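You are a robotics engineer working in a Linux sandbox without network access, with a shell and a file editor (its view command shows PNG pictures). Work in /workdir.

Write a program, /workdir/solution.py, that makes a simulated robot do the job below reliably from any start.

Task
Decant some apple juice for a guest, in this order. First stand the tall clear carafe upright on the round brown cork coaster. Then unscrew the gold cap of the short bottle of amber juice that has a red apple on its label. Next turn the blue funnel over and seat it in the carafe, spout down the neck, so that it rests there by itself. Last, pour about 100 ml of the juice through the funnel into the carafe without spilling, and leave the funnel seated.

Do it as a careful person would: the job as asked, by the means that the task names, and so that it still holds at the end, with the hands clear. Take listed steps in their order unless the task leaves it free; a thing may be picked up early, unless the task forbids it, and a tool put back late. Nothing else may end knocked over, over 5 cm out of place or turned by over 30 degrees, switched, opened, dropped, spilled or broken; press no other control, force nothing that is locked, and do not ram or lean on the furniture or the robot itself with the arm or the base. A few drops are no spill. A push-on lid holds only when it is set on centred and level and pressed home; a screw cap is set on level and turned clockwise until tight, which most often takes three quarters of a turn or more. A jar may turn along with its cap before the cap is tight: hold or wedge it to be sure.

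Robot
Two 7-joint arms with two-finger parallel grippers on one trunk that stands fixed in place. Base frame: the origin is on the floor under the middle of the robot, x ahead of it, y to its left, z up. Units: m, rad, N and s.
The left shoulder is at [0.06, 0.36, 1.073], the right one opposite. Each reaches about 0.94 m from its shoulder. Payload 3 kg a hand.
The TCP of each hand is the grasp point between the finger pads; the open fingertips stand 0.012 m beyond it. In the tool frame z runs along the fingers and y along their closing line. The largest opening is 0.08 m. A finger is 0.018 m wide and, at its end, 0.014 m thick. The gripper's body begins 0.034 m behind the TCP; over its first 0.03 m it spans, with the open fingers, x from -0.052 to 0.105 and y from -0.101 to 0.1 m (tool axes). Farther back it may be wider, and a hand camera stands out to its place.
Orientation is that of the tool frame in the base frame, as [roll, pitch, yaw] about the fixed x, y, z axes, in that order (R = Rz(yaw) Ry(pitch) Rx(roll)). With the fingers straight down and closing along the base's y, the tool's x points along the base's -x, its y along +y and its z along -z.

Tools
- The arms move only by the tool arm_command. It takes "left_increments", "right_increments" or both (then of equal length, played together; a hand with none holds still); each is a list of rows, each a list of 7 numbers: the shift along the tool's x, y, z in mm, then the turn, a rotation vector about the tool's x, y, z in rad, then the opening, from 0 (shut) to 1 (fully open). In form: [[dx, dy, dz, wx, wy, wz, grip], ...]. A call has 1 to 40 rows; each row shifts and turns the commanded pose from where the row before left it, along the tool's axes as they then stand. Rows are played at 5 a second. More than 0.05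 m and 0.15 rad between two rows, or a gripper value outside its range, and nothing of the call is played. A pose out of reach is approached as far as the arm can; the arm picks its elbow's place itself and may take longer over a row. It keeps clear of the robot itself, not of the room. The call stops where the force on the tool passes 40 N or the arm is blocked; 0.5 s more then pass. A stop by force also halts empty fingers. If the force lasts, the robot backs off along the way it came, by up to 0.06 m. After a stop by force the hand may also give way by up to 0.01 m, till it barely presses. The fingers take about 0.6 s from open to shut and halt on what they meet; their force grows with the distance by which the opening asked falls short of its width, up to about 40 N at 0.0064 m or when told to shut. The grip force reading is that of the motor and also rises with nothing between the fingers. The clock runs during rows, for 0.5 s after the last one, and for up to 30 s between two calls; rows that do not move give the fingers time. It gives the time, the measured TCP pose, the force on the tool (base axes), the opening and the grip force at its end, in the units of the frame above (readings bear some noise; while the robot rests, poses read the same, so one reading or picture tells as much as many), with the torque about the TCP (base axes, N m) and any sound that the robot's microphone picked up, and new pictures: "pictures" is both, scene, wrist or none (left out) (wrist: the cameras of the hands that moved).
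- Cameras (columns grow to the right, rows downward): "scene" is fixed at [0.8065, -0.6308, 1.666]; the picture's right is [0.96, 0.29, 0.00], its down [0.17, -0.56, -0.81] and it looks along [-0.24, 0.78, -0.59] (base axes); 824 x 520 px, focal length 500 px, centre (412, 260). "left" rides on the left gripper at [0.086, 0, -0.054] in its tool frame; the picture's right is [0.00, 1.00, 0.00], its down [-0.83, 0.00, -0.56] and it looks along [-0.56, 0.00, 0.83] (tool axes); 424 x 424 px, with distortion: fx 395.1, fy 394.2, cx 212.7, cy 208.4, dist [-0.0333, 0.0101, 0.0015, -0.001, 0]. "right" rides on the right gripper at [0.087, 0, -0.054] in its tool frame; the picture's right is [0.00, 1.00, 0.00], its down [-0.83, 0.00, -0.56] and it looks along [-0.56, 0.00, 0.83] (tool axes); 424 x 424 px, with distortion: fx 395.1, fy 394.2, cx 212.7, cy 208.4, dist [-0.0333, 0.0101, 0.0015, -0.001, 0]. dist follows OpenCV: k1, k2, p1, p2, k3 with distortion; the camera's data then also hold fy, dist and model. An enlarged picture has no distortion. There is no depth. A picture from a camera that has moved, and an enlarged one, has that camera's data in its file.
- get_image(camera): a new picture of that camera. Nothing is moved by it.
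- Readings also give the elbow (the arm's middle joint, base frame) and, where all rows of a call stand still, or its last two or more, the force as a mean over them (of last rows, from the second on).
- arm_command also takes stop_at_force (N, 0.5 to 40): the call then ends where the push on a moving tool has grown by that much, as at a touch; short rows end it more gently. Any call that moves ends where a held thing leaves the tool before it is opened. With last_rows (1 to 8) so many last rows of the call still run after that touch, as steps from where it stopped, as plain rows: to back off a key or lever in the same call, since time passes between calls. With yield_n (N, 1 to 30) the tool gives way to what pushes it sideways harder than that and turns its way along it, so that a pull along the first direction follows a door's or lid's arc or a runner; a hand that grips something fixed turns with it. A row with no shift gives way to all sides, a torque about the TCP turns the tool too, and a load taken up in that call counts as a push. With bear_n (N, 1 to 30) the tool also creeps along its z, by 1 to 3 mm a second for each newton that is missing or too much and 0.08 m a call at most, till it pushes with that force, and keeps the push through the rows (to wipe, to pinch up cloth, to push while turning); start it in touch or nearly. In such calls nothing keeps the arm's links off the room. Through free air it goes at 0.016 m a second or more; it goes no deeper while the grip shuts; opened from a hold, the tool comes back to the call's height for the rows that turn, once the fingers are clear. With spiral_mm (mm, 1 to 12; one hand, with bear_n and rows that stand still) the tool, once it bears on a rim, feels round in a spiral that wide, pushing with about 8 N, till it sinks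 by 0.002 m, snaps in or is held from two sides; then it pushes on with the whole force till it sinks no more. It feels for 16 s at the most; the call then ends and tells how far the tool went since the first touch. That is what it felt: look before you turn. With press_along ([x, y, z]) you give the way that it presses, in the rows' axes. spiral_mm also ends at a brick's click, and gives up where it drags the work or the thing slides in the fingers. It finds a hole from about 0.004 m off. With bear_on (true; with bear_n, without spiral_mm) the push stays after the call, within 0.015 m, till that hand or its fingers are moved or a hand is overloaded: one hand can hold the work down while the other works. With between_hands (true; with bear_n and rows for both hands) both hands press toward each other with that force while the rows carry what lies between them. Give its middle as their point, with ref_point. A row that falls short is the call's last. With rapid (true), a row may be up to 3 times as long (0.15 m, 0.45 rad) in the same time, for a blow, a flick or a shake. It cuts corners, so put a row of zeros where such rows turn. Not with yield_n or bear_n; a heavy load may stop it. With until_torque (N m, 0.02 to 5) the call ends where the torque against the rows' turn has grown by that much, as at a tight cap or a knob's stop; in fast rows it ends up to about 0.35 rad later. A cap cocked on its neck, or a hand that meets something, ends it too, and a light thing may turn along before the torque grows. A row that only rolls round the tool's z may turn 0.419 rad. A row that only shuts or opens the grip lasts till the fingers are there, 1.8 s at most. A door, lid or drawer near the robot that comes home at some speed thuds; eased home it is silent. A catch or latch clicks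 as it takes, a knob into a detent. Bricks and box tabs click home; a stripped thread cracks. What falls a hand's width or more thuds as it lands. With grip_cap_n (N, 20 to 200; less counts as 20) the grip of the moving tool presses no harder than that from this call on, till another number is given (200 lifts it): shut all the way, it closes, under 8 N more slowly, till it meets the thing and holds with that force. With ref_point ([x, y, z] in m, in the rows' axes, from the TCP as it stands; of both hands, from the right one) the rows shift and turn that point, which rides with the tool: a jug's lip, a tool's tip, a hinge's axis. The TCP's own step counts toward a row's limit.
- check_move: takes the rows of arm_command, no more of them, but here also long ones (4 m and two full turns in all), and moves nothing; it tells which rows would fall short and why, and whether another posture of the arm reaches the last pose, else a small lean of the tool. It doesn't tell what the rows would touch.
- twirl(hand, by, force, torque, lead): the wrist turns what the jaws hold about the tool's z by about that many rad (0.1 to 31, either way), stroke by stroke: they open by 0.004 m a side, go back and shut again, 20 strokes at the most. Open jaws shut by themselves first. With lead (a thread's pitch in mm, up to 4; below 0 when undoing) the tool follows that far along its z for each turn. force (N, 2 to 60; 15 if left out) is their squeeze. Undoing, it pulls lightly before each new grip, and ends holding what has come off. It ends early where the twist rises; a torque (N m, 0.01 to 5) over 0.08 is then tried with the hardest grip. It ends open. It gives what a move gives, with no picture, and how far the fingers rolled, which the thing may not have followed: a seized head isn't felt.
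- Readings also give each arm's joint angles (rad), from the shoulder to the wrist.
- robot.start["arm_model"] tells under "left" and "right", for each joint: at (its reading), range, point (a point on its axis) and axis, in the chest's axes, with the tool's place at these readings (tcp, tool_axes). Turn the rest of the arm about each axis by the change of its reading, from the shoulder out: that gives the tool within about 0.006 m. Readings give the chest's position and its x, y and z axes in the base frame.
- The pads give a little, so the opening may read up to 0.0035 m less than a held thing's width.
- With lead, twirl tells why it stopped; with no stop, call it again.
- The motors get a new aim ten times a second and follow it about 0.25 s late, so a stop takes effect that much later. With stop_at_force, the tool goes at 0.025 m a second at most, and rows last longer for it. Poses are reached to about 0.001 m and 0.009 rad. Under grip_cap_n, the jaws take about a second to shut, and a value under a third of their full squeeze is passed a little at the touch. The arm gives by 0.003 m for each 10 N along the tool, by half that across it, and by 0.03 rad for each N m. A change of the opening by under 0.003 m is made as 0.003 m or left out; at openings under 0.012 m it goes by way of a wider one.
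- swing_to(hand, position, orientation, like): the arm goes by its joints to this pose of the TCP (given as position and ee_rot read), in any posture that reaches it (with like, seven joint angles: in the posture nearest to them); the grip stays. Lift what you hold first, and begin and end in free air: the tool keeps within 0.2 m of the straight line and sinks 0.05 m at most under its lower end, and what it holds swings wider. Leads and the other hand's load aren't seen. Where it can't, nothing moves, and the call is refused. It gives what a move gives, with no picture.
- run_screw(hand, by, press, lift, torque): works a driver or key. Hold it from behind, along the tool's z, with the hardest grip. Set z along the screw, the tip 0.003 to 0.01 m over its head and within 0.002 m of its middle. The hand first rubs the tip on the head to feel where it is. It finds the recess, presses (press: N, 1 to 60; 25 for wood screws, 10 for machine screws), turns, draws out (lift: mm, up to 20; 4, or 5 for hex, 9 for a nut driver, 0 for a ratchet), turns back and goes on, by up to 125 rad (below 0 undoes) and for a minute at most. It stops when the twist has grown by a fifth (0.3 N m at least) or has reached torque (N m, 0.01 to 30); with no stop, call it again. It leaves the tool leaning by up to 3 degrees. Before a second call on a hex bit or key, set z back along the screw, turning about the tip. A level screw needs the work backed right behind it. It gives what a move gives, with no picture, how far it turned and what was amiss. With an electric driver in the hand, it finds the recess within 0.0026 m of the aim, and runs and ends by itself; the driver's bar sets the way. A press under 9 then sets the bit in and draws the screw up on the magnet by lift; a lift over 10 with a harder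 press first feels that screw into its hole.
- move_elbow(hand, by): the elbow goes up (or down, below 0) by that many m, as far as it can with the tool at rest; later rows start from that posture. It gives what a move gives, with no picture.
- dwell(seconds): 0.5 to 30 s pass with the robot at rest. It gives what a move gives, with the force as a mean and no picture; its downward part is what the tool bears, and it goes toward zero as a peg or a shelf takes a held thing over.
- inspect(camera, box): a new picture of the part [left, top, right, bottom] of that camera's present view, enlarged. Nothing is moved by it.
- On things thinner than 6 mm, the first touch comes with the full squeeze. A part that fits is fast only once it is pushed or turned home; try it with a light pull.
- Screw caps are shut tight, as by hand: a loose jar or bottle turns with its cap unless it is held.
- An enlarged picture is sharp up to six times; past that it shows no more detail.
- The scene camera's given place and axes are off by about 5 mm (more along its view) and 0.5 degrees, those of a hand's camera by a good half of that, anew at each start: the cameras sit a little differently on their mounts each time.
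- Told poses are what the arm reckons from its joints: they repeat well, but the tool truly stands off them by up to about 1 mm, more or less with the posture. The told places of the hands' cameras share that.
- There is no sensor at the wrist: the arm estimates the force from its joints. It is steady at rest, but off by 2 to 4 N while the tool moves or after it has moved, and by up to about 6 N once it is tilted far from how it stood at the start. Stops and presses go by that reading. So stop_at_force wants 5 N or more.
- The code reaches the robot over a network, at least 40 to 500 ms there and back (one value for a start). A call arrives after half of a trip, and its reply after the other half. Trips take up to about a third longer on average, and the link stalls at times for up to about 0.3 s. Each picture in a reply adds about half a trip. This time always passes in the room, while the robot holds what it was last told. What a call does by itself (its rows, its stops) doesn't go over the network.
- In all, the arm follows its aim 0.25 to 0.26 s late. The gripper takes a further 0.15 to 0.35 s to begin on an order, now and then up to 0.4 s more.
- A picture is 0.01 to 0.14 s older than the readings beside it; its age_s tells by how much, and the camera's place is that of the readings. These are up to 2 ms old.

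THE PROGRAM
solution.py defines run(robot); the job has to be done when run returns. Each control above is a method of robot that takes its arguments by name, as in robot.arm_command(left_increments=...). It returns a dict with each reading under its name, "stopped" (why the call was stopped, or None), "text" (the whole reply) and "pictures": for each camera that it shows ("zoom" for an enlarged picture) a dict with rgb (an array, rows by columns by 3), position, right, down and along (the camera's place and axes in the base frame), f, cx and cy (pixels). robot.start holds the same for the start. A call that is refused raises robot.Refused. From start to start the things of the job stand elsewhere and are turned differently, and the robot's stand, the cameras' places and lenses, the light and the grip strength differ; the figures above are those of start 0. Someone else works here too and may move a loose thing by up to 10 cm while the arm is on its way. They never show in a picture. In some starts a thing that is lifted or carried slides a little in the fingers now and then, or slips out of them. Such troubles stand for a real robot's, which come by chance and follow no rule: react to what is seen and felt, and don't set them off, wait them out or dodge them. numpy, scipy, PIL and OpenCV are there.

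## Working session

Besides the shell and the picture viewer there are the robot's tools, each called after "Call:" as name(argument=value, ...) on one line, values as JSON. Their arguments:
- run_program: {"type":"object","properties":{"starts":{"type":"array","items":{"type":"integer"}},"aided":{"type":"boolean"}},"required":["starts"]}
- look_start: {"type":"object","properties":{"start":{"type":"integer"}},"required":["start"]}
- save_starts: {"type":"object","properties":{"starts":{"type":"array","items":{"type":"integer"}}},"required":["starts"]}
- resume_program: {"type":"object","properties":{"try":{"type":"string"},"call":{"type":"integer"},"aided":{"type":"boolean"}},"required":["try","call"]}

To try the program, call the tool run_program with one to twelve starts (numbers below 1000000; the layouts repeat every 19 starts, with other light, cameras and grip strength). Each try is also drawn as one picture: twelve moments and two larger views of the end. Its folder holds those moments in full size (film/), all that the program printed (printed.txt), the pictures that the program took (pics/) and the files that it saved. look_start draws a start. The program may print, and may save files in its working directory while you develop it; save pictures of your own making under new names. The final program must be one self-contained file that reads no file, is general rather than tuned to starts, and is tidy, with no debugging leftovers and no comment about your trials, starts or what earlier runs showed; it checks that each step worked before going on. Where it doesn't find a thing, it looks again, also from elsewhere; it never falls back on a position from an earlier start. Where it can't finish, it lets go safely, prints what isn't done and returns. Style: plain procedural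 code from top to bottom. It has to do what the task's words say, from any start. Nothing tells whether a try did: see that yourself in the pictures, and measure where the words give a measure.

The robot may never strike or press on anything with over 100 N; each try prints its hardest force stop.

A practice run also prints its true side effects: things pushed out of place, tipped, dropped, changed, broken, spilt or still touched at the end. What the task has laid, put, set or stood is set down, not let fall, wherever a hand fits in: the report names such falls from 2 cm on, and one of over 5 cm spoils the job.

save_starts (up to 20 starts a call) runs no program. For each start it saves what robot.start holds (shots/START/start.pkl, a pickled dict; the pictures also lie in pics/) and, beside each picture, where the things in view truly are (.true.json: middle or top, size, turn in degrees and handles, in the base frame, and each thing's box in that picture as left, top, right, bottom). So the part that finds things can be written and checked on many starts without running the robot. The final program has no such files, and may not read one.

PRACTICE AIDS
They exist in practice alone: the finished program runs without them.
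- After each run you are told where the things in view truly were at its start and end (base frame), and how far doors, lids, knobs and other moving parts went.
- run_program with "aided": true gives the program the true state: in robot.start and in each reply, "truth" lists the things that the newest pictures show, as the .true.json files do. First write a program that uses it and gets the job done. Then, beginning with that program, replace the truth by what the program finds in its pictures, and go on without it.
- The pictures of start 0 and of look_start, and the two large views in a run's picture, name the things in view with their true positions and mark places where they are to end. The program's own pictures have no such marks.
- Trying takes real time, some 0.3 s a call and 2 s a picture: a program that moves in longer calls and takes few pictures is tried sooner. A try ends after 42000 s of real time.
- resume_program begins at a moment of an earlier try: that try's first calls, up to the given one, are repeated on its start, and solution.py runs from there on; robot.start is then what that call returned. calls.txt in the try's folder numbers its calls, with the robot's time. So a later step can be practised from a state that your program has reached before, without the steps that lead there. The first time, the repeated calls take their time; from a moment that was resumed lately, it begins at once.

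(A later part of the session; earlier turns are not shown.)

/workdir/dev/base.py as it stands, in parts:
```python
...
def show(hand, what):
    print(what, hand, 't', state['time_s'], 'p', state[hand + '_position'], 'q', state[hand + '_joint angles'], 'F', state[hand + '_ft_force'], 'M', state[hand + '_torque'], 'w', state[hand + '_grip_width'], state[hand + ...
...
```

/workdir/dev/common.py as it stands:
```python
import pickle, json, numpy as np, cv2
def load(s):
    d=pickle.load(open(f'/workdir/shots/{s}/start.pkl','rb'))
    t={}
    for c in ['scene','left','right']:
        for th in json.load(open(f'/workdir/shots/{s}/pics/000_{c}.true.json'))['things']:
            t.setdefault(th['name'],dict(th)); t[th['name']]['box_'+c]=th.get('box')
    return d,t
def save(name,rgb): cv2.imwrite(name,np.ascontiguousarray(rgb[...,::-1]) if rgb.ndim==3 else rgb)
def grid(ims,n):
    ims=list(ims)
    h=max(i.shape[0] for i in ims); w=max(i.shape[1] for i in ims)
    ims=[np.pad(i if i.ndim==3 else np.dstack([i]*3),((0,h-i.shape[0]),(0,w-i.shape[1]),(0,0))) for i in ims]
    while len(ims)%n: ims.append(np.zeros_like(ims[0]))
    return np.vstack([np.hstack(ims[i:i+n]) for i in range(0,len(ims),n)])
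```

```bash
cd /workdir; cat dev/steps0.py; cat dev/steps2.py; cat dev/steps3.py; cat dev/e4.py; cat dev/mont.py
```

```text
import time
np.set_printoptions(precision=3,suppress=True,linewidth=200)
things = {}
YAWS = np.radians(np.arange(-75, 76, 15))
def sense(robot, cam='scene', say=False):
    t = truth(robot, cam, say)
    for k, n in [('carafe','carafe'),('coaster','coaster'),('bottle','apple juice bottle'),('funnel','funnel')]:
        if n in t and t[n]['tilt'] < 3 and t[n]['foot_top_z'][0] < .93: things[k] = np.array([*t[n]['centre'][:2], t[n]['foot_top_z'][0]])
    return t
def choose(hand, routes, cost, *a, **kw):
    t0=time.time()
    sc, q, parts = rate(hand, routes, *a, **kw)
    i = int(np.argmax(sc - np.array(cost)))
    print('choose', hand, len(routes), 'ok', (sc > .7).sum(), 'i', i, 'score %.2f' % sc[i], parts[i], q[i], '%.1fs'%(time.time()-t0))
    assert sc[i] > 0
    return i, q[i]
def step_carafe(robot):
    routes, cost = [], []
    for a in YAWS:
        for b in YAWS[np.abs(YAWS - a) < .8]:
            G = backed(aim(things['carafe'] + .197 * UP, a), .004); P = backed(aim(things['coaster'] + .203 * UP, b), .004)
            routes.append([above(backed(G, .09)), backed(G, .09), G, shifted(G, .02 * UP), shifted(P, .014 * UP), P, backed(P, .07), above(backed(P, .07))]); cost.append(.05 * (abs(a) + abs(b)))
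    i, q = choose('right', routes, cost, without(things, 'carafe', 'coaster'), load_of('carafe', G, things['carafe']), (2, 5))
    r = routes[i]
    swing(robot, 'right', r[0], q); move(robot, 'right', r[1:2]); sense(robot, say=True)
    move(robot, 'right', r[2:3], step=.015); jaws(robot, 'right', 0); move(robot, 'right', r[3:5], step=.015)
    move(robot, 'right', [shifted(r[5], -.002 * UP)], step=.003); show('right', 'down'); jaws(robot, 'right', .08); sense(robot, say=['carafe']); move(robot, 'right', r[6:])
def step_cap(robot):
    home = things['bottle']; rest = without(things, 'bottle', 'coaster')
    spots = [np.array([x, y, COUNTER]) for x in EDGE[0] + np.array([.05, .1, .15]) for y in np.arange(-.15, .26, .05)]
    spots = [s for s in spots if min(np.linalg.norm((s - p)[:2]) for p in things.values()) > .11]
    tops = [[above(aim(s + .191 * UP, a, np.pi / 2), 1.25), aim(s + .191 * UP, a, np.pi / 2), aim(s + .04 * UP, a, np.pi / 2)] for s in spots for a in np.radians(np.arange(0, 360, 30))]
    top_score = rate('right', tops, rest, other=False)[0].reshape(len(spots), -1).max(1)
    print(top_score)
    routes, cost, at = [], [], []
    for s, ts in zip(spots, top_score):
        if ts < .3: continue
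        for a in YAWS:
            G = backed(aim(home + .08 * UP, a), .004)
            for b in YAWS[np.abs(YAWS - a) < .6]:
                S = backed(aim(s + .08 * UP, b), .004)
                for lane in (None, EDGE[0]):
                    v1, v2 = shifted(G, .015 * UP), shifted(S, .015 * UP)
                    if lane: v1[0, 3] = v2[0, 3] = lane
                    routes.append([above(backed(G, .09)), backed(G, .09), G, shifted(G, .015 * UP), v1, v2, shifted(S, .015 * UP), S]); cost.append(.05 * (abs(a) + abs(b)) + .2 * bool(lane) - ts + .2*np.linalg.norm(s-home)); at.append(s)
    i, q = choose('left', routes, cost, rest, load_of('bottle', G, home), (2, 9))
    r, s = routes[i], at[i]; print('spot', s)
    swing(robot, 'left', r[0], q); move(robot, 'left', r[1:2], pictures='wrist'); sense(robot, say=True); zoom(robot, 'left', home + .1 * UP, .06)
    move(robot, 'left', r[2:3], step=.015); jaws(robot, 'left', 0, pictures='wrist'); show('left', 'bottle'); move(robot, 'left', r[3:], step=.015); show('left', 'spot')
    tops = [[above(aim(s + .191 * UP, a, np.pi / 2), 1.25), aim(s + .191 * UP, a, np.pi / 2), aim(s + .04 * UP, a, np.pi / 2)] for a in np.radians(np.arange(0, 360, 30))]
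    tops = [[shifted(above(t[0]), [-.12, -.1, 0])] + t for t in tops]
    i, q = choose('right', tops, 0, rest, other=False); t = tops[i]
    swing(robot, 'right', t[0], q); grip['right'] = .7; move(robot, 'right', t[1:2], pictures='both'); move(robot, 'right', t[2:3], step=.015, pictures='both')
    for k in range(4):
        note(robot.twirl(hand='right', by=-6.3, force=40, lead=-3), 'twirl'); show('right', 'twirl'); show('left', 'twirl'); sense(robot, 'right', say=['bottle'])
        if state['right_gripper_force'] > 5 and state['right_grip_width'] < .034: break
    grip['right'] = 0
    move(robot, 'right', [shifted(tcp('right'), .03 * UP)], step=.004, stop_at_force=10, pictures='both'); show('right', 'lift')
    move(robot, 'right', t[1:2]); sense(robot, say=['bottle'])
    move(robot, 'left', r[6:1:-1], step=.015); jaws(robot, 'left', .08); move(robot, 'left', r[1:2], pictures='wrist'); zoom(robot, 'left', home + .15 * UP, .06); move(robot, 'left', r[:1])
    move(robot, 'right', t[3:]); move(robot, 'right', [shifted(t[3], -.03 * UP)], step=.002, stop_at_force=6); show('right', 'cap down'); jaws(robot, 'right', .056); move(robot, 'right', t[1::-1], pictures='both')
    things['cap'] = s; sense(robot, say=True)
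EDGE = [0]
def rim_grasp(centre, yaw, roll, pitch=np.radians(55)):
    out = -np.array([np.cos(yaw), np.sin(yaw), 0])
    return aim(centre + .0478 * out - .018 * UP, yaw, pitch, roll)
def step_funnel(robot):
    f = things['funnel']; rest = without(things, 'funnel', 'coaster')
    spot = np.array([.56, -.1, 1.2])
    routes, cost = [], []
    for a in YAWS:
        for b in YAWS[(np.abs(YAWS - a) < .8) & (YAWS > .7)]:
            for s in (-1, 1):
                G = backed(aim(f + .095 * UP, a), .003)
                routes.append([above(backed(G, .09)), backed(G, .09), G, above(G, 1.2), backed(aim(spot, b), .003), backed(aim(spot, b, 0, s * np.pi / 2), .003), backed(aim(spot, b, 0, s * np.pi), .003)]); cost.append(.05 * (abs(a) - b))
    i, q = choose('right', routes, cost, rest, load_of('funnel', G, f), (2, 9)); r = routes[i]
    swing(robot, 'right', r[0], q); grip['right'] = .7; move(robot, 'right', r[1:2], pictures='wrist'); move(robot, 'right', r[2:3], step=.015); jaws(robot, 'right', 0, pictures='wrist'); show('right', 'spout'); sense(robot, say=['funnel'])
    move(robot, 'right', r[3:6], step=.02, arc=.1); sense(robot, say=['funnel']); move(robot, 'right', r[6:], arc=.1, pictures='wrist'); sense(robot, say=['funnel']); show('right', 'flipped')
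    rim = spot + .095 * UP; seat = things['carafe'] + .288 * UP
    routes, cost = [], []
    for a in np.radians(np.arange(-135, 46, 15)):
        for b in YAWS[np.abs(YAWS - a) < 1.3]:
            for roll in (-np.pi / 2, np.pi / 2):
                G = rim_grasp(rim, a, roll); S = rim_grasp(seat, b, roll)
                routes.append([backed(G, .1), G, above(G, 1.32), above(S, 1.32), S, backed(S, .1)]); cost.append(.02 * abs(a - b))
    i, q = choose('left', routes, cost, without(rest, 'carafe')); l = routes[i]
    swing(robot, 'left', l[0], q); jaws(robot, 'left', .036, pictures='both'); move(robot, 'left', l[1:2], step=.012, pictures='both')
    jaws(robot, 'left', 0, grip_cap_n=20); show('left', 'rim'); show('right', 'rim'); sense(robot, say=['funnel'])
    jaws(robot, 'right', .06); show('left', 'alone'); sense(robot, 'left', say=['funnel']); move(robot, 'right', [backed(tcp('right'), .1)], pictures='both')
    move(robot, 'left', l[2:4], step=.02); sense(robot, say=['funnel'])
    move(robot, 'left', [shifted(l[4], .015 * UP)], step=.012); sense(robot, say=['funnel']); show('left', 'near')
    move(robot, 'left', [shifted(l[4], -.01 * UP)], step=.002, stop_at_force=5); show('left', 'seat'); sense(robot, say=['funnel', 'carafe'])
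    jaws(robot, 'left', .03); sense(robot, say=['funnel', 'carafe']); move(robot, 'left', l[5:], step=.012, pictures='both'); sense(robot, say=['funnel', 'carafe'])
def run(robot):
    init(robot); sense(robot)
    step_funnel(robot)
CAM = pose(np.array([[0, 1, 0], [-.827, 0, -.5622], [-.5622, 0, .827]]).T, [.0865, 0, -.054])
def gaze(target, yaw, pitch, dist, roll=0.0):
    C = aim(target, yaw, pitch, roll); C = backed(C, dist)
    C = pose(np.column_stack([C[:3, 1], -C[:3, 0], C[:3, 2]]), C[:3, 3])
    return C @ np.linalg.inv(CAM)
def tipped(rim, yaw, side, tilt, off=None):
    T = aim([0, 0, 0], yaw, 0, side * tilt); d = side * aim([0, 0, 0], yaw)[:3, 1]
    off = np.interp(tilt, [0, .5, .96], [.15, .08, .018])
    mouth = rim + (.026 + .06 * np.cos(tilt)) * UP - off * d
    return backed(shifted(T, mouth - .113 * T[:3, 0]), .004)
def step_pour(robot):
    home = things['bottle']; rim = things['carafe'] + .2895 * UP; things['seated'] = rim - .125 * UP
    rest = without(things, 'bottle', 'coaster', 'funnel')
    routes, cost, key = [], [], []
    for a in YAWS:
        G = backed(aim(home + .08 * UP, a), .004)
        for b in YAWS[np.abs(YAWS - a) < 1.1]:
            for side in (-1, 1):
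                U = tipped(rim, b, side, 0)
                routes.append([above(backed(G, .09)), backed(G, .09), G, above(G, U[2, 3])] + [tipped(rim, b, side, t) for t in (0, .5, .96, 1.3, 1.62)]); cost.append(.05 * (abs(a) + abs(b))); key.append((b, side))
    i, q = choose('left', routes, cost, without(rest, 'seated'), load_of('bottle', G, home), (2, 6)); r = routes[i]; b, side = key[i]; print(key[i])
    views = [gaze(things['carafe'] + .02 * UP, a, p, .25) for a in YAWS for p in (.45, .6)]
    views = [[above(v), v] for v in views]
    j, qv = choose('right', views, [abs(a - .9) * .2 + p*.2 for a in YAWS for p in (.45, .6)], rest)
    swing(robot, 'right', views[j][0], qv); grip['right'] = 1; move(robot, 'right', views[j][1:], pictures='wrist')
    swing(robot, 'left', r[0], q); grip['left'] = 1; move(robot, 'left', r[1:2], pictures='wrist')
    move(robot, 'left', r[2:3], step=.015); jaws(robot, 'left', 0, grip_cap_n=200, pictures='wrist'); move(robot, 'left', r[3:7], step=.015, arc=.08, pictures='both')
    for t in range(58, 88, 2):
        move(robot, 'left', [tipped(rim, b, side, np.radians(t))], arc=.02); note(robot.dwell(seconds=1), 'dwell'); f = state['left_ft_force']; note(robot.dwell(seconds=3), 'dwell2'); print(t, state['time_s'], f, state['left_ft_force'], state['left_torque'])
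        if t in (74, 78, 82, 86): robot.get_image(camera='left'); robot.get_image(camera='right')
    zoom(robot, 'right', things['carafe'] + .02 * UP, .07)
    move(robot, 'left', [tipped(rim, b, side, .96)] + r[5:1:-1], step=.015, arc=.08, pictures='wrist'); jaws(robot, 'left', .08); move(robot, 'left', r[1:2], pictures='wrist')
    sense(robot, say=['carafe', 'bottle', 'juice', 'funnel'])
def run(robot):
    init(robot); sense(robot); grip['left'] = .4; grip['right'] = .75
    move(robot, 'left', [above(backed(tcp('left'), .05))]); move(robot, 'right', [above(tcp('right'))])
    swing(robot, 'right', aim([.35, -.45, 1.42], np.pi, np.pi / 2), [0,-.5,0,1.6,0,2,0])
    step_pour(robot)
def run(robot):
    init(robot); sense(robot); grip['left']=0.0
    rim = things['carafe'] + .2895 * UP; b,side=0.2618,1
    T=tcp('left'); G=shifted(T,(1.0-T[2,3])*UP)
    r=[above(T,tipped(rim,b,side,0)[2,3])]+[tipped(rim, b, side, t) for t in (0, .5, .96)]
    robot.get_image(camera='left')
    assert move(robot, 'left', r, step=.015, arc=.08)
    for t in range(66, 85, 2):
        move(robot, 'left', [tipped(rim, b, side, np.radians(t))], arc=.02); fz=[]
        for k in range(3): note(robot.dwell(seconds=1), 'dwell'); fz.append((state['left_ft_force'][2],state['left_torque'][0]))
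        print(t, state['time_s'], fz)
        if t>=70: zoom(robot,'scene',rim,.1); robot.inspect(camera='right',box=[100,100,324,324])
    assert move(robot, 'left', r[::-1]+[shifted(G,.01*UP)], step=.015, arc=.08); move(robot,'left',[G],step=.003,stop_at_force=10,pictures='wrist'); jaws(robot, 'left', .08); move(robot, 'left', [backed(G,.09)], pictures='wrist')
    robot.inspect(camera='right',box=[100,100,324,324])
    sense(robot, say=['carafe', 'bottle', 'juice', 'funnel'])
import sys,glob,cv2
from common import *
run=glob.glob(f'/workdir/runs/{sys.argv[1]}_*')[0]; n=int(sys.argv[2])
fs=[]
for a in sys.argv[3:]: fs+=sorted(glob.glob(f'{run}/pics/{a}*.png')) or sorted(glob.glob(f'{run}/{a}*.png'))
ims=[]
for f in fs:
    im=cv2.imread(f); cv2.putText(im,f.split('/')[-1][:-4],(5,18),0,0.6,(0,0,255),2); ims.append(im)
g=grid(ims,n)
s=min(1,1700/g.shape[1],1400/g.shape[0])
cv2.imwrite('/workdir/dev/m.png',cv2.resize(g,None,fx=s,fy=s,interpolation=cv2.INTER_AREA))
```

```bash
cd /workdir/dev; cat > v1.py <<'E'
from common import *
ims=[]
for s in range(0,10):
    d,t=load(s)
    ims+= [d['pictures']['left']['rgb'], d['pictures']['right']['rgb']]
g=grid(ims,4); save('m.png',cv2.resize(g,None,fx=.85,fy=.85,interpolation=cv2.INTER_AREA))
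d,t=load(0)
print({k:(v if k!='rgb' else v.shape) for k,v in d['pictures']['left'].items()})
for k,v in t.items(): print(k,{a:b for a,b in v.items() if not a.startswith('box')})
E
python3 v1.py; cat fing2.py
```

```text
{'position': array([0.336 , 0.2376, 1.4593]), 'right': array([ 7.e-04,  1.e+00, -6.e-04]), 'down': array([ 8.269e-01, -2.000e-04,  5.624e-01]), 'along': array([ 0.5624, -0.0009, -0.8269]), 'f': 395.1, 'cx': 212.7, 'cy': 208.4, 'fy': 394.2, 'dist': array([-0.0333,  0.0101,  0.0015, -0.001 ,  0.    ]), 'model': 'radial', 'age_s': 0.029, 'rgb': (424, 424, 3)}
carafe {'name': 'carafe', 'centre': [0.645, -0.03, 1.045], 'size': [0.098, 0.098, 0.25], 'yaw': -90.0, 'tilt': 0, 'foot_top_z': [0.92, 1.17]}
coaster {'name': 'coaster', 'centre': [0.729, 0.086, 0.923], 'size': [0.1, 0.1, 0.006], 'yaw': -177.0, 'tilt': 0, 'foot_top_z': [0.92, 0.926]}
apple juice bottle {'name': 'apple juice bottle', 'centre': [0.795, 0.304, 1.016], 'size': [0.06, 0.06, 0.193], 'yaw': -71.0, 'tilt': 0, 'foot_top_z': [0.92, 1.113]}
funnel {'name': 'funnel', 'centre': [0.765, -0.16, 0.982], 'size': [0.135, 0.115, 0.125], 'yaw': -90.0, 'tilt': 0, 'foot_top_z': [0.92, 1.045]}
from common import *
exec(open('base.py').read())
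pts=[(90,80),(160,81),(230,82),(300,84),(334,105),(345,133),(368,203),(381,240),(385,285),(380,335),(368,385),(356,417)]
ptr=[(995,77),(925,79),(855,81),(785,83),(752,105),(742,133),(718,200),(705,240),(701,285),(706,335),(717,385),(730,417)]
Cs=[]
for s in range(38):
    d,_=load(s); state.update(d)
    for c in ('left','right'):
        p=d['pictures'][c]; Cs.append(np.linalg.inv(tcp(c))@pose(np.array([p['right'],p['down'],p['along']]).T,p['position']))
C=np.mean(Cs,0); print(C.round(4), np.std(Cs,0).max())
K=np.array([[395.1,0,212.7],[0,394.2,208.4],[0,0,1]]);D=np.array([-0.0333,0.0101,0.0015,-0.001,0])
for a,b in zip(pts,ptr):
    o=[]
    for (u,v),x0 in ((a,0),(b,334-90)):
        n=cv2.undistortPoints(np.array([[[(u+.5)/6-.5+x0,(v+.5)/6-.5+310]]]),K,D)[0,0]
        r=C[:3,:3]@[*n,1]; o.append(C[:3,3]+r*(0.011-C[2,3])/r[2])
    print((np.array(o)*1000).round(1).tolist())
```

View /workdir/dev/m.png

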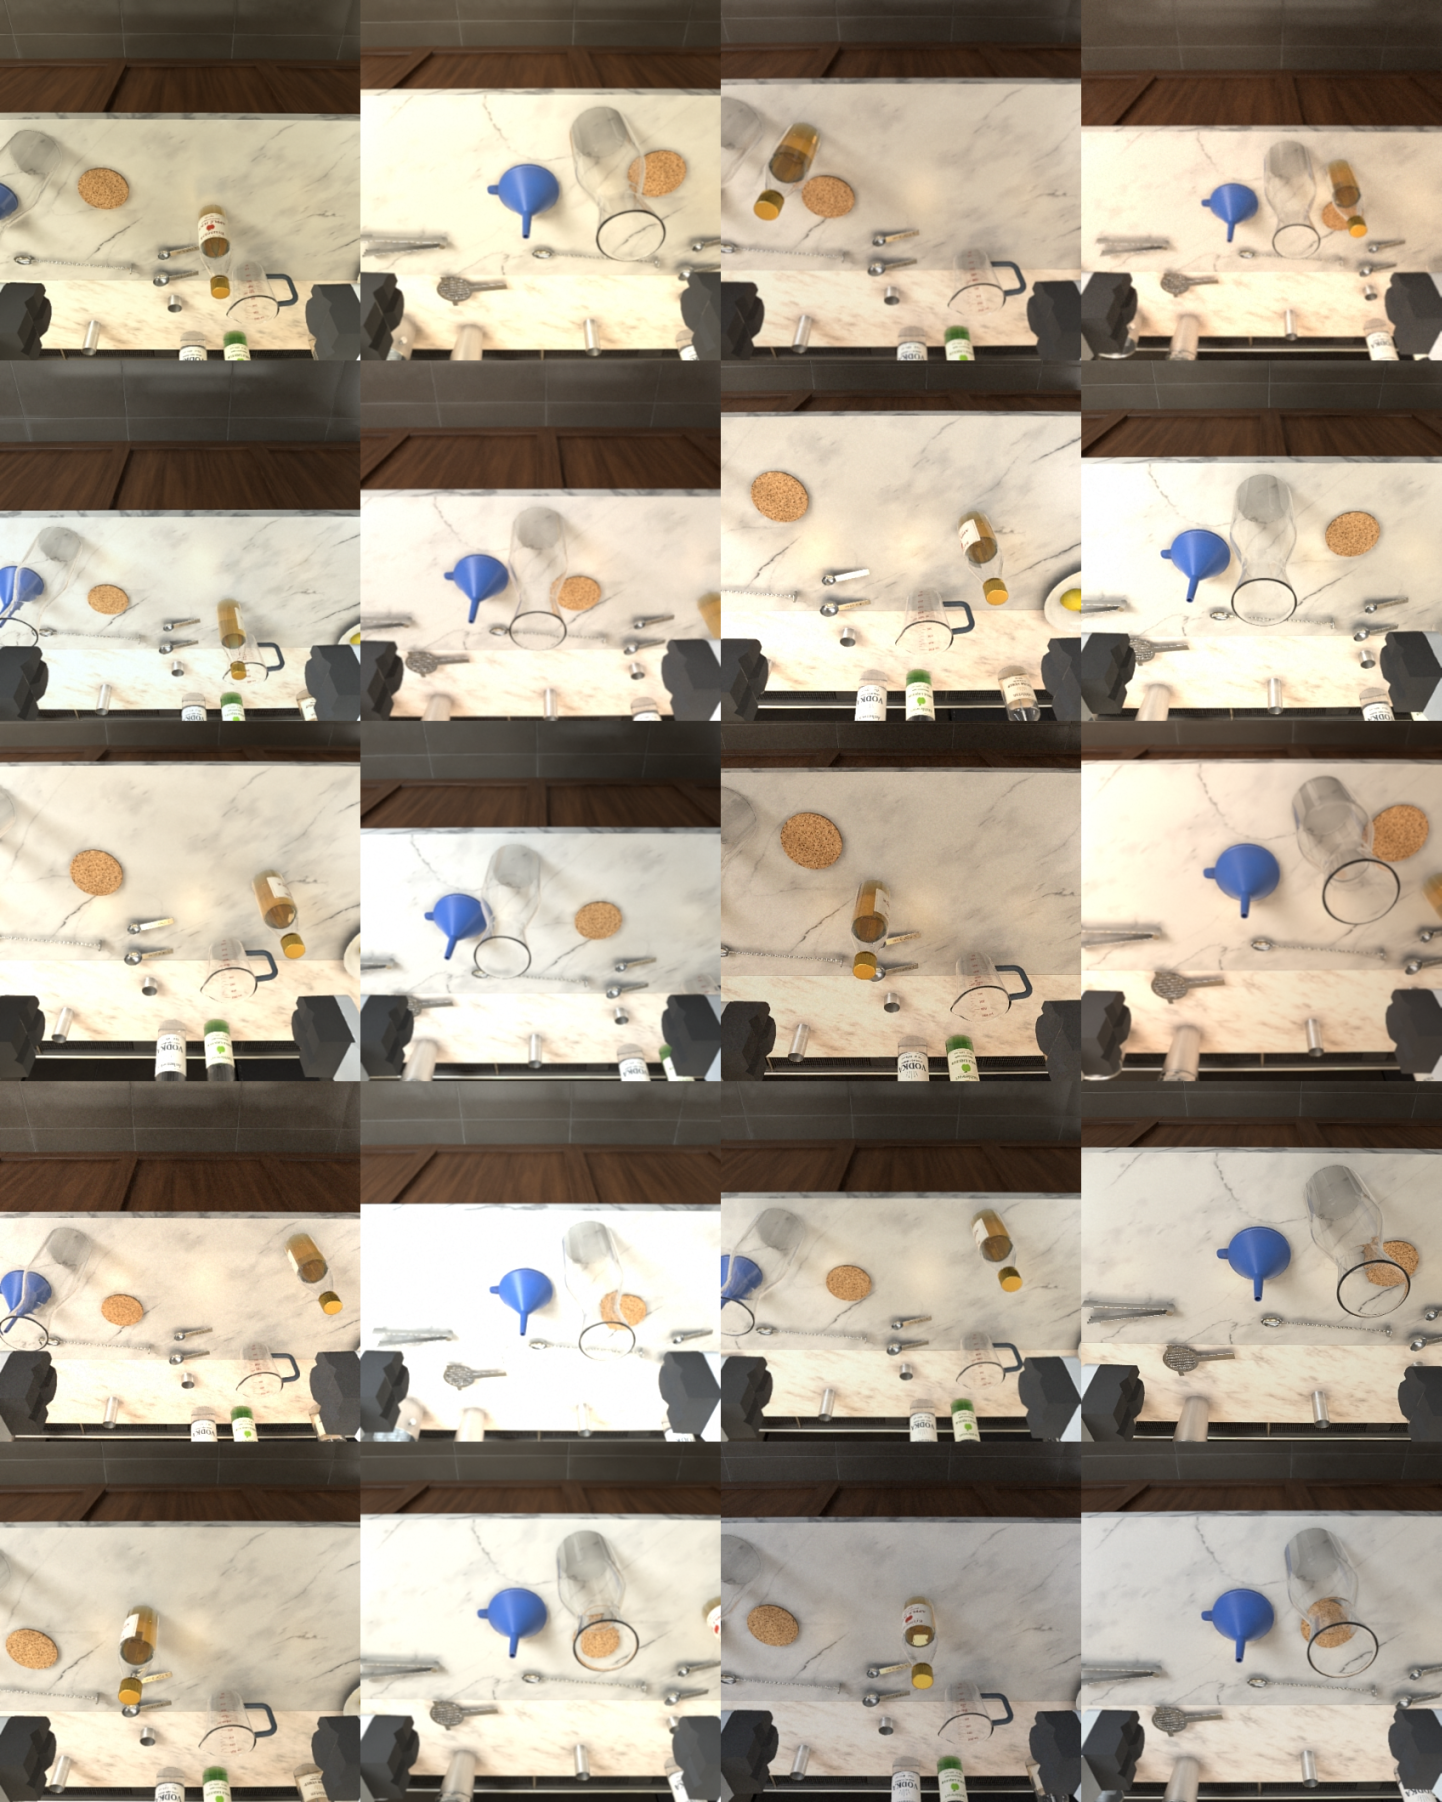

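```bash
mkdir -p /workdir/dev/src && cd /workdir/dev && cat > src/a_head.py <<'E'
"""Decant apple juice: carafe onto the coaster, cap off, funnel into the carafe, pour 100 ml."""
import warnings

import cv2
import numpy as np
from scipy.ndimage import map_coordinates
from scipy.spatial.transform import Rotation

UP = np.array([0.0, 0.0, 1.0])
OTHER = {'left': 'right', 'right': 'left'}
SIDE = {'left': 1, 'right': -1}
COUNTER = 0.92   # height of the counter top
HOVER = 1.38     # a hand at this height is above everything on the counter

# The things as solids of revolution: (height, radius) from the foot up.
PROFILE = {
    'carafe': [(0, .049), (.113, .049), (.185, .026), (.205, .026), (.25, .037)],
    'coaster': [(0, .05), (.006, .05)],
    'bottle': [(0, .03), (.108, .03), (.163, .0155), (.196, .0155)],
    'cap': [(0, .0155), (.02, .0155)],
    'funnel': [(0, .0575), (.008, .0575), (.075, .0085), (.125, .006)],
    'seated funnel': [(0, .006), (.05, .0085), (.117, .0575), (.125, .0575)],
}

state = {}       # the newest readings
things = {}      # name: where its foot stands
opening = {'left': 0.08, 'right': 0.08}
eye_shift = {'left': np.zeros(3), 'right': np.zeros(3)}


# ---------------------------------------------------------------- geometry

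def pose(axes, position):
    frame = np.eye(4)
    frame[:3, :3], frame[:3, 3] = axes, position
    return frame


def turn(vector):
    return Rotation.from_rotvec(vector).as_matrix()


def unit(vector):
    return vector / (np.linalg.norm(vector, axis=-1, keepdims=True) + 1e-12)


def heading(yaw):
    return np.stack([np.cos(yaw), np.sin(yaw), np.zeros_like(yaw)], -1)


def lattice(*ranges):
    return np.stack(np.meshgrid(*ranges, indexing='ij'), -1).reshape(-1, len(ranges)).astype(float)


def tcp(hand):
    return pose(Rotation.from_euler('xyz', state[hand + '_ee_rot']).as_matrix(), state[hand + '_position'])
E
cat > src/c_see.py <<'E'


# ---------------------------------------------------------------- seeing

def prepare(picture, hand):
    """A hand camera's picture as the maps that things are looked for in, with the camera's pose."""
    focal = np.array([picture['f'], picture.get('fy', picture['f'])])
    centre = np.array([picture['cx'], picture['cy']])
    lens = np.array([[focal[0], 0, centre[0]], [0, focal[1], centre[1]], [0, 0, 1]])
    rgb = cv2.undistort(picture['rgb'], lens, np.array(picture.get('dist', np.zeros(5))))
    red, green, blue = np.log(cv2.GaussianBlur(rgb.astype(np.float32), (0, 0), .7) + 12).transpose(2, 0, 1)
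    light = (red + green + blue) / 3
    white = light >= np.percentile(light, 70)
    warm = red - blue - np.median((red - blue)[white])
    ruddy = red - green - np.median((red - green)[white])
    return {'place': picture['position'] + tcp(hand)[:3, :3] @ eye_shift[hand], 'focal': focal, 'centre': centre,
            'axes': np.column_stack([picture['right'], picture['down'], picture['along']]),
            'dark': -light, 'warm': warm, 'blue': np.maximum(-warm, 0), 'amber': np.minimum(warm, 3 * ruddy)}


def project(view, points):
    local = (points - view['place']) @ view['axes']
    return local[..., :2] / np.maximum(local[..., 2:], 1e-3) * view['focal'] + view['centre']


def sample(view, channel, pixels):
    """A map's values at these pixels; NaN outside the picture."""
    return map_coordinates(view[channel], [pixels[..., 1], pixels[..., 0]], order=1, cval=np.nan)


def outline(view, feet, axis, low, high):
    """The closed outline, as the camera sees it, of the cone between two (height, radius) rings."""
    (z0, r0), (z1, r1) = low, high
    sight = view['place'] - feet
    height = np.sum(sight * axis, 1, keepdims=True)
    front = sight - height * axis
    limb = np.arccos(np.clip((r0 + (r1 - r0) * (height - z0) / (z1 - z0)) / np.linalg.norm(front, axis=1)[:, None], -1, 1))
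    arc, flank = np.linspace(0, 1, 21), np.linspace(0, 1, 9)[1:]
    angle = np.hstack([-limb + arc * 2 * (limb - np.pi * (height < z0)), limb + 0 * flank,
                       limb - arc[1:] * 2 * (limb - np.pi * (height > z1)), -limb + 0 * flank])[..., None]
    share = np.concatenate([0 * arc, flank, 1 + 0 * arc[1:], 1 - flank])[:, None]
    front = unit(front)
    radial = np.cos(angle) * front[:, None] + np.sin(angle) * np.cross(axis, front)[:, None]
    return feet[:, None] + (z0 + share * (z1 - z0)) * np.reshape(axis, (-1, 1, 3)) + (r0 + share * (r1 - r0)) * radial


def across(view, channel, curves, reach):
    """A map's values just inside, on and just outside each piece of closed curves, and the pieces' shares."""
    pixels = project(view, curves)
    middle, piece = (pixels[:, 1:] + pixels[:, :-1]) / 2, np.diff(pixels, axis=1)
    normal = piece[..., ::-1] * [1, -1]
    span = np.maximum(2, reach * view['focal'][0] / np.linalg.norm(curves[:, :1] - view['place'], axis=2, keepdims=True))
    out = unit(normal) * np.sign(np.sum(normal * middle, (1, 2), keepdims=True)) * span
    length = np.linalg.norm(piece, axis=2)
    return [sample(view, channel, middle + k * out) for k in (-1, 0, 1)] + [length / (length.sum(1, keepdims=True) + 1e-9)]


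def edge_match(view, channel, contrast, feet, axis, low, high, reach):
    """How much of a cone's outline shows as an edge of about that contrast, from 0 to 1."""
    inside, _, outside, share = across(view, channel, outline(view, feet, axis, low, high), reach)
    return np.nansum(share * np.tanh(np.maximum(inside - outside, 0) / contrast), 1)


def funnel_match(view, mouths, axis, reach):
    bowl = edge_match(view, 'blue', .5, mouths, axis, (.003, .0585), (.075, .0095), reach)
    return .75 * bowl + .25 * edge_match(view, 'blue', .5, mouths, axis, (.075, .0085), (.125, .006), reach)


def match(view, name, feet, reach):
    """How well the picture shows the thing standing at each of these places, from 0 to 1."""
    if name == 'coaster':
        return edge_match(view, 'amber', .35, feet, UP, *PROFILE[name], reach)
    if name == 'funnel':
        return funnel_match(view, feet, UP, reach)
    if name == 'bottle':
        gold = edge_match(view, 'warm', .5, feet, UP, (.170, .0155), (.196, .0155), reach)
        return np.sqrt(gold * edge_match(view, 'amber', .3, feet, UP, (.003, .029), (.08, .029), max(reach, .004)))
    rim = feet[:, None] + .249 * UP + .036 * heading(np.linspace(0, 2 * np.pi, 49))
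    inside, line, outside, share = across(view, 'dark', rim, .0035)
    ring = np.nansum(share * np.tanh(np.maximum(line - np.maximum(inside, outside), 0) / .2), 1)
    return ring * (.6 + .4 * edge_match(view, 'dark', .1, feet, UP, (0, .046), (.008, .046), .008))


def locate(view, name, near=None, height=COUNTER):
    """The place where the picture shows the thing best, and how well."""
    step = .003 if name == 'carafe' else .006
    if near is None:
        feet = lattice(np.arange(.42, 1, step), np.arange(-.45, .65, step), [height])
    else:
        feet = near + lattice(*[np.arange(-.024, .025, step / 2)] * 2, [0])
    score = match(view, name, feet, step)
    for step in (.0015, .0004):
        feet = feet[score.argmax()] + lattice(*[np.arange(-4, 5) * step] * 2, [0])
        score = match(view, name, feet, 1.5 * step)
    return feet[score.argmax()], score.max()


def calibrate(picture, hand):
    """How far the camera sits from its told place, going by where the open finger pads show."""
    view, tool = prepare(picture, hand), tcp(hand)
    rim = np.array([(8, 49, 1, 0), (8, 46, 1, 0), (7.9, 43, 1, 0), (7.8, 41, 1, 0), (6, 39.3, 0, -1), (3, 39.3, 0, -1),
                    (0, 39.3, 0, -1), (-2.6, 39.3, 0, -1), (-5.8, 39.8, 0, -1), (-9.6, 40.9, 0, -1)]) / 1000
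    rim = np.vstack([rim, rim * [1, -1, 1, -1]])
    shifts = lattice(*[np.arange(-.007, .0071, .00035)] * 3)
    sides = [np.column_stack([rim[:, :2] + k * rim[:, 2:], np.full(len(rim), .011)]) - shifts[:, None] for k in (-.5, .5)]
    pad, beyond = [sample(view, 'dark', project(view, side @ tool[:3, :3].T + tool[:3, 3])) for side in sides]
    score = np.nan_to_num(np.exp(-beyond) - np.exp(-pad)).mean(1)
    return shifts[score.argmax()], score.max()
E
cat > t_see.py <<'E'
from common import *
import time,sys
exec(open('src/a_head.py').read()+open('src/c_see.py').read())
np.set_printoptions(precision=1,suppress=True,linewidth=200)
N={'carafe':'carafe','coaster':'coaster','bottle':'apple juice bottle','funnel':'funnel'}
for s in range(int(sys.argv[1]),int(sys.argv[2])):
    d,t=load(s); state.update(d)
    for h in ('left','right'):
        t0=time.time()
        eye_shift[h]=np.zeros(3); eye_shift[h],sc=calibrate(d['pictures'][h],h)
        v=prepare(d['pictures'][h],h); o=f'{s:2d} {h[0]} {str(eye_shift[h]*1000):17s}{sc:4.0f}'
        for n in N:
            p,sc=locate(v,n); c=np.array(t[N[n]]['centre'][:2])+[0,.01*(n=='funnel')]
            e=(p[:2]-c)*1000
            o+=f' | {n[:3]} {sc:.2f} '+(f'{e[0]:4.0f}{e[1]:4.0f}' if np.abs(e).max()<30 else '   --   ')
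        print(o,'%.1fs'%(time.time()-t0))
E
(python3 t_see.py 0 19 > o1.txt &  python3 t_see.py 19 38 > o2.txt; wait); cat o1.txt o2.txt
```

```text
 0 l [1.  1.  1.7]     118 | car 0.28    --    | coa 0.81   -3  -1 | bot 0.53    0  -1 | fun 0.11  -16  -6 3.6s
 0 r [-7.  -0.   5.2]   77 | car 0.70   -1   1 | coa 0.66   -2  -2 | bot 0.16    --    | fun 0.60   -3   0 3.3s
 1 l [-1.1  2.1  3.1]  116 | car 0.24    --    | coa 0.78    2  -0 | bot 0.70    3  -1 | fun 0.07    --    3.2s
 1 r [ 1.4 -0.7 -1.8]  111 | car 0.56    0   1 | coa 0.40    1   4 | bot 0.59    3   3 | fun 0.64   -1   2 3.2s
 2 l [1.7 1.  2.1]     115 | car 0.39    0  -2 | coa 0.82   -2  -3 | bot 0.62   -3  -2 | fun 0.25   -6  -8 3.1s
 2 r [-1.1  3.1  2.4]  106 | car 0.68   -1  -1 | coa 0.63   -1  -2 | bot 0.14    --    | fun 0.65   -2  -3 3.0s
 3 l [-6.  -1.4  5.6]  119 | car 0.25    --    | coa 0.82   -1  -1 | bot 0.62   -1  -1 | fun 0.07    --    3.1s
 3 r [ 1.7  1.7 -2.1]  107 | car 0.79   -2  -1 | coa 0.80   -5  -2 | bot 0.17    --    | fun 0.62   -5  -1 3.1s
 4 l [ 2.4  4.2 -1.4]  142 | car 0.29    --    | coa 0.80   -1   2 | bot 0.60   -0   2 | fun 0.07    --    3.3s
 4 r [ 1.7  0.3 -1.1]  108 | car 0.66   -1   2 | coa 0.77   -2   4 | bot 0.13    --    | fun 0.58   -3   3 3.4s
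 5 l [-1.4 -1.4  2.4]  111 | car 0.26    --    | coa 0.85    1  -4 | bot 0.67    3  -3 | fun 0.07    --    3.1s
 5 r [-2.1  1.7  0.3]  103 | car 0.87   -1  -1 | coa 0.66   -2  -3 | bot 0.16    --    | fun 0.60   -1  -2 3.2s
 6 l [-2.1 -1.1 -1.1]  126 | car 0.45   -0  -2 | coa 0.83    0  -3 | bot 0.65    2  -2 | fun 0.39    0   1 3.1s
 6 r [-0.4  3.1 -1.4]  121 | car 0.60   -2   1 | coa 0.63   -2   2 | bot 0.15    --    | fun 0.64   -5   2 3.2s
 7 l [ 1.7  2.4 -2.1]  106 | car 0.41   -8   2 | coa 0.78  -11  -0 | bot 0.65   -5  -2 | fun 0.21  -10   5 3.1s
 7 r [ 1.7 -2.1  2.1]  103 | car 0.86    1   2 | coa 0.62    1   3 | bot 0.13    --    | fun 0.67   -2   2 3.1s
 8 l [-0.7 -1.8 -0. ]  127 | car 0.24    --    | coa 0.81   -1   0 | bot 0.64    1  -1 | fun 0.07    --    3.1s
 8 r [-0.4 -2.1 -0. ]  112 | car 0.85   -3   2 | coa 0.35   -4  -1 | bot 0.14    --    | fun 0.64   -5   3 3.2s
 9 l [-1.4 -1.4 -1.8]  102 | car 0.29    --    | coa 0.80   -7   0 | bot 0.56   -4  -1 | fun 0.07    --    3.2s
 9 r [ 0.7 -0.7 -2.8]  110 | car 0.86   -0   1 | coa 0.42   -3   0 | bot 0.13    --    | fun 0.68   -1   1 2.9s
10 l [ 3.1  2.8 -4.6]  117 | car 0.33    --    | coa 0.84   -1  -2 | bot 0.59    2  -2 | fun 0.08    --    3.0s
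10 r [-6.3 -1.4  2.1]   91 | car 0.68    1   1 | coa 0.33    --    | bot 0.13    --    | fun 0.65    2   1 2.9s
11 l [-2.1  1.   1. ]  111 | car 0.23    --    | coa 0.79   -6  -0 | bot 0.66   -5  -1 | fun 0.08    --    2.8s
11 r [-0.4 -0.4 -0.7]  135 | car 0.90   -0  -1 | coa 0.82   -0  -2 | bot 0.12    --    | fun 0.68   -2  -1 3.0s
12 l [-3.9 -2.1  3.8]  109 | car 0.23    --    | coa 0.78    6  -4 | bot 0.59    4  -3 | fun 0.06    --    2.9s
12 r [-0.7  0.3  2.1]  120 | car 0.70   -3  -1 | coa 0.44  -11  -4 | bot 0.51   -2   0 | fun 0.63   -6  -1 2.9s
13 l [-3.5  1.7  4.2]  125 | car 0.37    --    | coa 0.81    1  -1 | bot 0.71    3  -0 | fun 0.21   -2  -2 3.0s
13 r [ 2.1  1.7 -3.2]  118 | car 0.89    0   2 | coa 0.37   -3   7 | bot 0.13    --    | fun 0.70   -0   1 2.9s
14 l [-0.  -3.2  0.3]  119 | car 0.72   -1   1 | coa 0.81   -2   1 | bot 0.72   -0   0 | fun 0.40   -4   2 3.1s
14 r [ 2.1 -3.2 -2.5]  138 | car 0.79   -0  -0 | coa 0.58   -1  -1 | bot 0.45    3   2 | fun 0.63   -3  -1 2.9s
15 l [0.7 3.8 2.1]     125 | car 0.30    --    | coa 0.82   -2  -3 | bot 0.66    0  -3 | fun 0.07  -18  -7 3.0s
15 r [-2.1 -1.8 -2.5]   84 | car 0.71    0  -0 | coa 0.60   -1  -0 | bot 0.14    --    | fun 0.69   -0  -1 3.1s
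16 l [ 0.3 -0.7 -2.8]  108 | car 0.30    --    | coa 0.80   -3   2 | bot 0.68    0   1 | fun 0.07    --    2.9s
16 r [ 0.7  1.  -3.2]  103 | car 0.73   -3  -0 | coa 0.82   -3   0 | bot 0.15    --    | fun 0.74   -6   0 3.0s
17 l [-0.4  1.4 -3.5]  105 | car 0.29   -3  -1 | coa 0.79   -2  -3 | bot 0.59   -0  -2 | fun 0.15   -4  -4 3.0s
17 r [-1.4  1.   1.4]  121 | car 0.72    3  -0 | coa 0.46    7  -1 | bot 0.15    --    | fun 0.71    2  -2 2.9s
18 l [-3.5  2.8  0.3]   98 | car 0.40    --    | coa 0.67   -2   0 | bot 0.56    1  -2 | fun 0.07    --    3.2s
18 r [-0.4 -0.   0.3]  114 | car 0.82    1  -1 | coa 0.51   -2  -3 | bot 0.12    --    | fun 0.67   -1  -2 3.3s
19 l [-1.4  0.7 -5.3]  123 | car 0.32    --    | coa 0.80   -2   1 | bot 0.62   -1   0 | fun 0.06    --    3.7s
19 r [-0.   0.7  2.4]   91 | car 0.61   -2  -1 | coa 0.67   -1  -0 | bot 0.15    --    | fun 0.69   -5  -1 3.5s
20 l [-0.4 -0.  -2.8]  106 | car 0.48   -1  -0 | coa 0.57   -2  -0 | bot 0.64    0  -0 | fun 0.47   -2   0 3.3s
20 r [1.7 0.3 2.4]     104 | car 0.62   -0  -2 | coa 0.41   -1  -3 | bot 0.58    2  -3 | fun 0.71   -1  -3 3.3s
21 l [ 0.7 -0.  -2.5]  105 | car 0.20   -3  -0 | coa 0.81   -3  -0 | bot 0.64   -3  -1 | fun 0.21   -6  -4 3.1s
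21 r [-0.   1.  -1.4]  108 | car 0.71   -1  -2 | coa 0.64   -0  -1 | bot 0.14    --    | fun 0.73   -4  -2 3.2s
22 l [ 0.3  2.4 -0. ]  122 | car 0.25    --    | coa 0.80   -4   3 | bot 0.66   -1   1 | fun 0.06    --    3.1s
22 r [-4.9 -1.4  7. ]   73 | car 0.66   -0  -1 | coa 0.78   -0   0 | bot 0.13    --    | fun 0.63   -2  -1 3.2s
23 l [-3.5 -1.1 -1.1]  129 | car 0.27    --    | coa 0.82   -0  -0 | bot 0.61    4   1 | fun 0.07    --    3.1s
23 r [ 3.8 -0.4 -6. ]   99 | car 0.90   -0   1 | coa 0.82   -1   3 | bot 0.15    --    | fun 0.65   -2   2 3.3s
24 l [-0.4 -0.  -0.4]  106 | car 0.27    --    | coa 0.81   -1  -1 | bot 0.64    1  -0 | fun 0.06    --    3.1s
24 r [-1.1  2.8  2.8]  106 | car 0.91   -2  -1 | coa 0.77   -4  -2 | bot 0.18    --    | fun 0.64   -4  -1 3.1s
25 l [-1.1  1.  -4.2]  125 | car 0.29    --    | coa 0.84    1  -4 | bot 0.64    3  -2 | fun 0.11  -16 -10 3.1s
25 r [ 5.6 -3.5 -3.9]  114 | car 0.76    2   0 | coa 0.54    2   1 | bot 0.12    --    | fun 0.68    1   0 3.0s
26 l [-2.1 -2.1  1. ]  101 | car 0.45   -2   1 | coa 0.77   -1   1 | bot 0.60    3   2 | fun 0.46   -3   3 3.1s
26 r [-0.4  0.7  3.1]  115 | car 0.81    0  -2 | coa 0.64    0  -5 | bot 0.13    --    | fun 0.68   -2  -4 3.0s
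27 l [ 5.6 -0.  -5.3]   99 | car 0.24    --    | coa 0.78   -4  -3 | bot 0.64   -1  -3 | fun 0.08    --    3.1s
27 r [ 0.3  1.4 -2.8]  114 | car 0.84    1  -0 | coa 0.32   -2   6 | bot 0.12    --    | fun 0.65   -1  -2 3.1s
28 l [ 3.5  0.7 -3.5]  127 | car 0.30    --    | coa 0.81   -4  -3 | bot 0.64   -2  -2 | fun 0.07    --    3.0s
28 r [ 0.3 -1.1  3.1]  113 | car 0.78   -1  -2 | coa 0.51   -3  -4 | bot 0.12    --    | fun 0.67   -4  -3 2.9s
29 l [ 1.4 -0.4  0.7]  122 | car 0.35   -4   2 | coa 0.81   -4   1 | bot 0.62   -3   1 | fun 0.19   -6   2 2.9s
29 r [-1.4 -1.8 -0. ]  110 | car 0.77   -2  -0 | coa 0.65   -3  -1 | bot 0.15    --    | fun 0.69   -6  -0 3.0s
30 l [ 2.8 -1.1 -3.5]   98 | car 0.31    --    | coa 0.82   -2   1 | bot 0.69   -0   1 | fun 0.16   -2   1 2.8s
30 r [-1.4  1.7  4.2]  113 | car 0.74    0  -2 | coa 0.81   -1  -3 | bot 0.14    --    | fun 0.70   -2  -3 2.9s
31 l [ 2.8 -2.1 -2.1]  111 | car 0.73   -2   1 | coa 0.80   -3   2 | bot 0.62   -1   0 | fun 0.46   -4   4 3.1s
31 r [ 3.1 -0.7 -2.5]  110 | car 0.69   -1   0 | coa 0.64   -0  -1 | bot 0.65    2   1 | fun 0.70   -4   0 2.8s
32 l [-2.1 -1.4  4.9]  119 | car 0.33    --    | coa 0.81   -1   1 | bot 0.68   -2   1 | fun 0.10   -1  -0 3.1s
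32 r [-0.4  2.1 -2.8]   98 | car 0.83   -3  -0 | coa 0.39   -7   2 | bot 0.14    --    | fun 0.62   -3  -0 2.9s
33 l [-3.9  1.   2.1]   85 | car 0.43   -3  -2 | coa 0.77   -2  -4 | bot 0.69    1  -3 | fun 0.48   -4  -2 3.0s
33 r [-2.5 -2.8  2.8]  103 | car 0.82   -2  -1 | coa 0.46   -7  -3 | bot 0.16    --    | fun 0.71   -5  -2 2.9s
34 l [ 4.5  1.  -1.4]  124 | car 0.31    --    | coa 0.84    1  -1 | bot 0.69    2  -0 | fun 0.07    --    3.0s
34 r [ 3.8  1.  -1.4]  128 | car 0.67    2  -0 | coa 0.72    3   2 | bot 0.18    --    | fun 0.71    0  -0 3.2s
35 l [ 2.1  1.  -0. ]  128 | car 0.33    --    | coa 0.80   -4   1 | bot 0.68   -1   1 | fun 0.07    --    3.1s
35 r [1.  1.4 1.4]     109 | car 0.70    0  -2 | coa 0.79    0  -5 | bot 0.16    --    | fun 0.68   -2  -4 3.1s
36 l [-0.  -1.4  2.4]  131 | car 0.28    --    | coa 0.61   -4   2 | bot 0.53   -2   0 | fun 0.09  -23  -4 2.9s
36 r [-5.6 -1.4  3.8]  114 | car 0.70   -3   2 | coa 0.80   -6   2 | bot 0.18    --    | fun 0.66   -6   3 3.1s
37 l [ 0.3  0.3 -0. ]   94 | car 0.35    --    | coa 0.79   -1   2 | bot 0.57    2  -0 | fun 0.08    --    3.1s
37 r [ 1.4 -1.8 -2.5]  123 | car 0.89   -1  -0 | coa 0.39   -5   3 | bot 0.16    --    | fun 0.67   -3  -1 3.3s
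```

```bash
cd /workdir/dev && cat > t_cal.py <<'E'
from common import *
exec(open('src/a_head.py').read()+open('src/c_see.py').read())
ims=[]
for s,h in [(0,'right'),(22,'right'),(10,'right'),(3,'left'),(27,'left'),(25,'right'),(36,'right'),(11,'right')]:
    d,t=load(s); state.update(d); eye_shift[h]=np.zeros(3); eye_shift[h],sc=calibrate(d['pictures'][h],h)
    p=d['pictures'][h]; v=prepare(p,h); T=tcp(h)
    rgb=cv2.undistort(p['rgb'],np.array([[p['f'],0,p['cx']],[0,p['fy'],p['cy']],[0,0,1]]),p['dist'])
    big=cv2.resize(rgb,None,fx=4,fy=4,interpolation=cv2.INTER_CUBIC)
    rim = np.array([(8, 49, 11), (8, 46, 11), (7.9, 43, 11), (7.8, 41, 11), (6, 39.3, 11), (3, 39.3, 11),(0, 39.3, 11), (-2.6, 39.3, 11), (-5.8, 39.8, 11), (-9.6, 40.9, 11)]) / 1000
    rim=np.vstack([rim,rim*[1,-1,1]])
    for u in project(v,rim@T[:3,:3].T+T[:3,3]): cv2.circle(big,tuple(np.int32(u*4+2)),2,(255,0,0),-1)
    ims.append(np.hstack([big[310*4:400*4,:400],big[310*4:400*4,-400:]]))
save('m.png',grid(ims,2))
E
python3 t_cal.py
```

```text
(no output)
```

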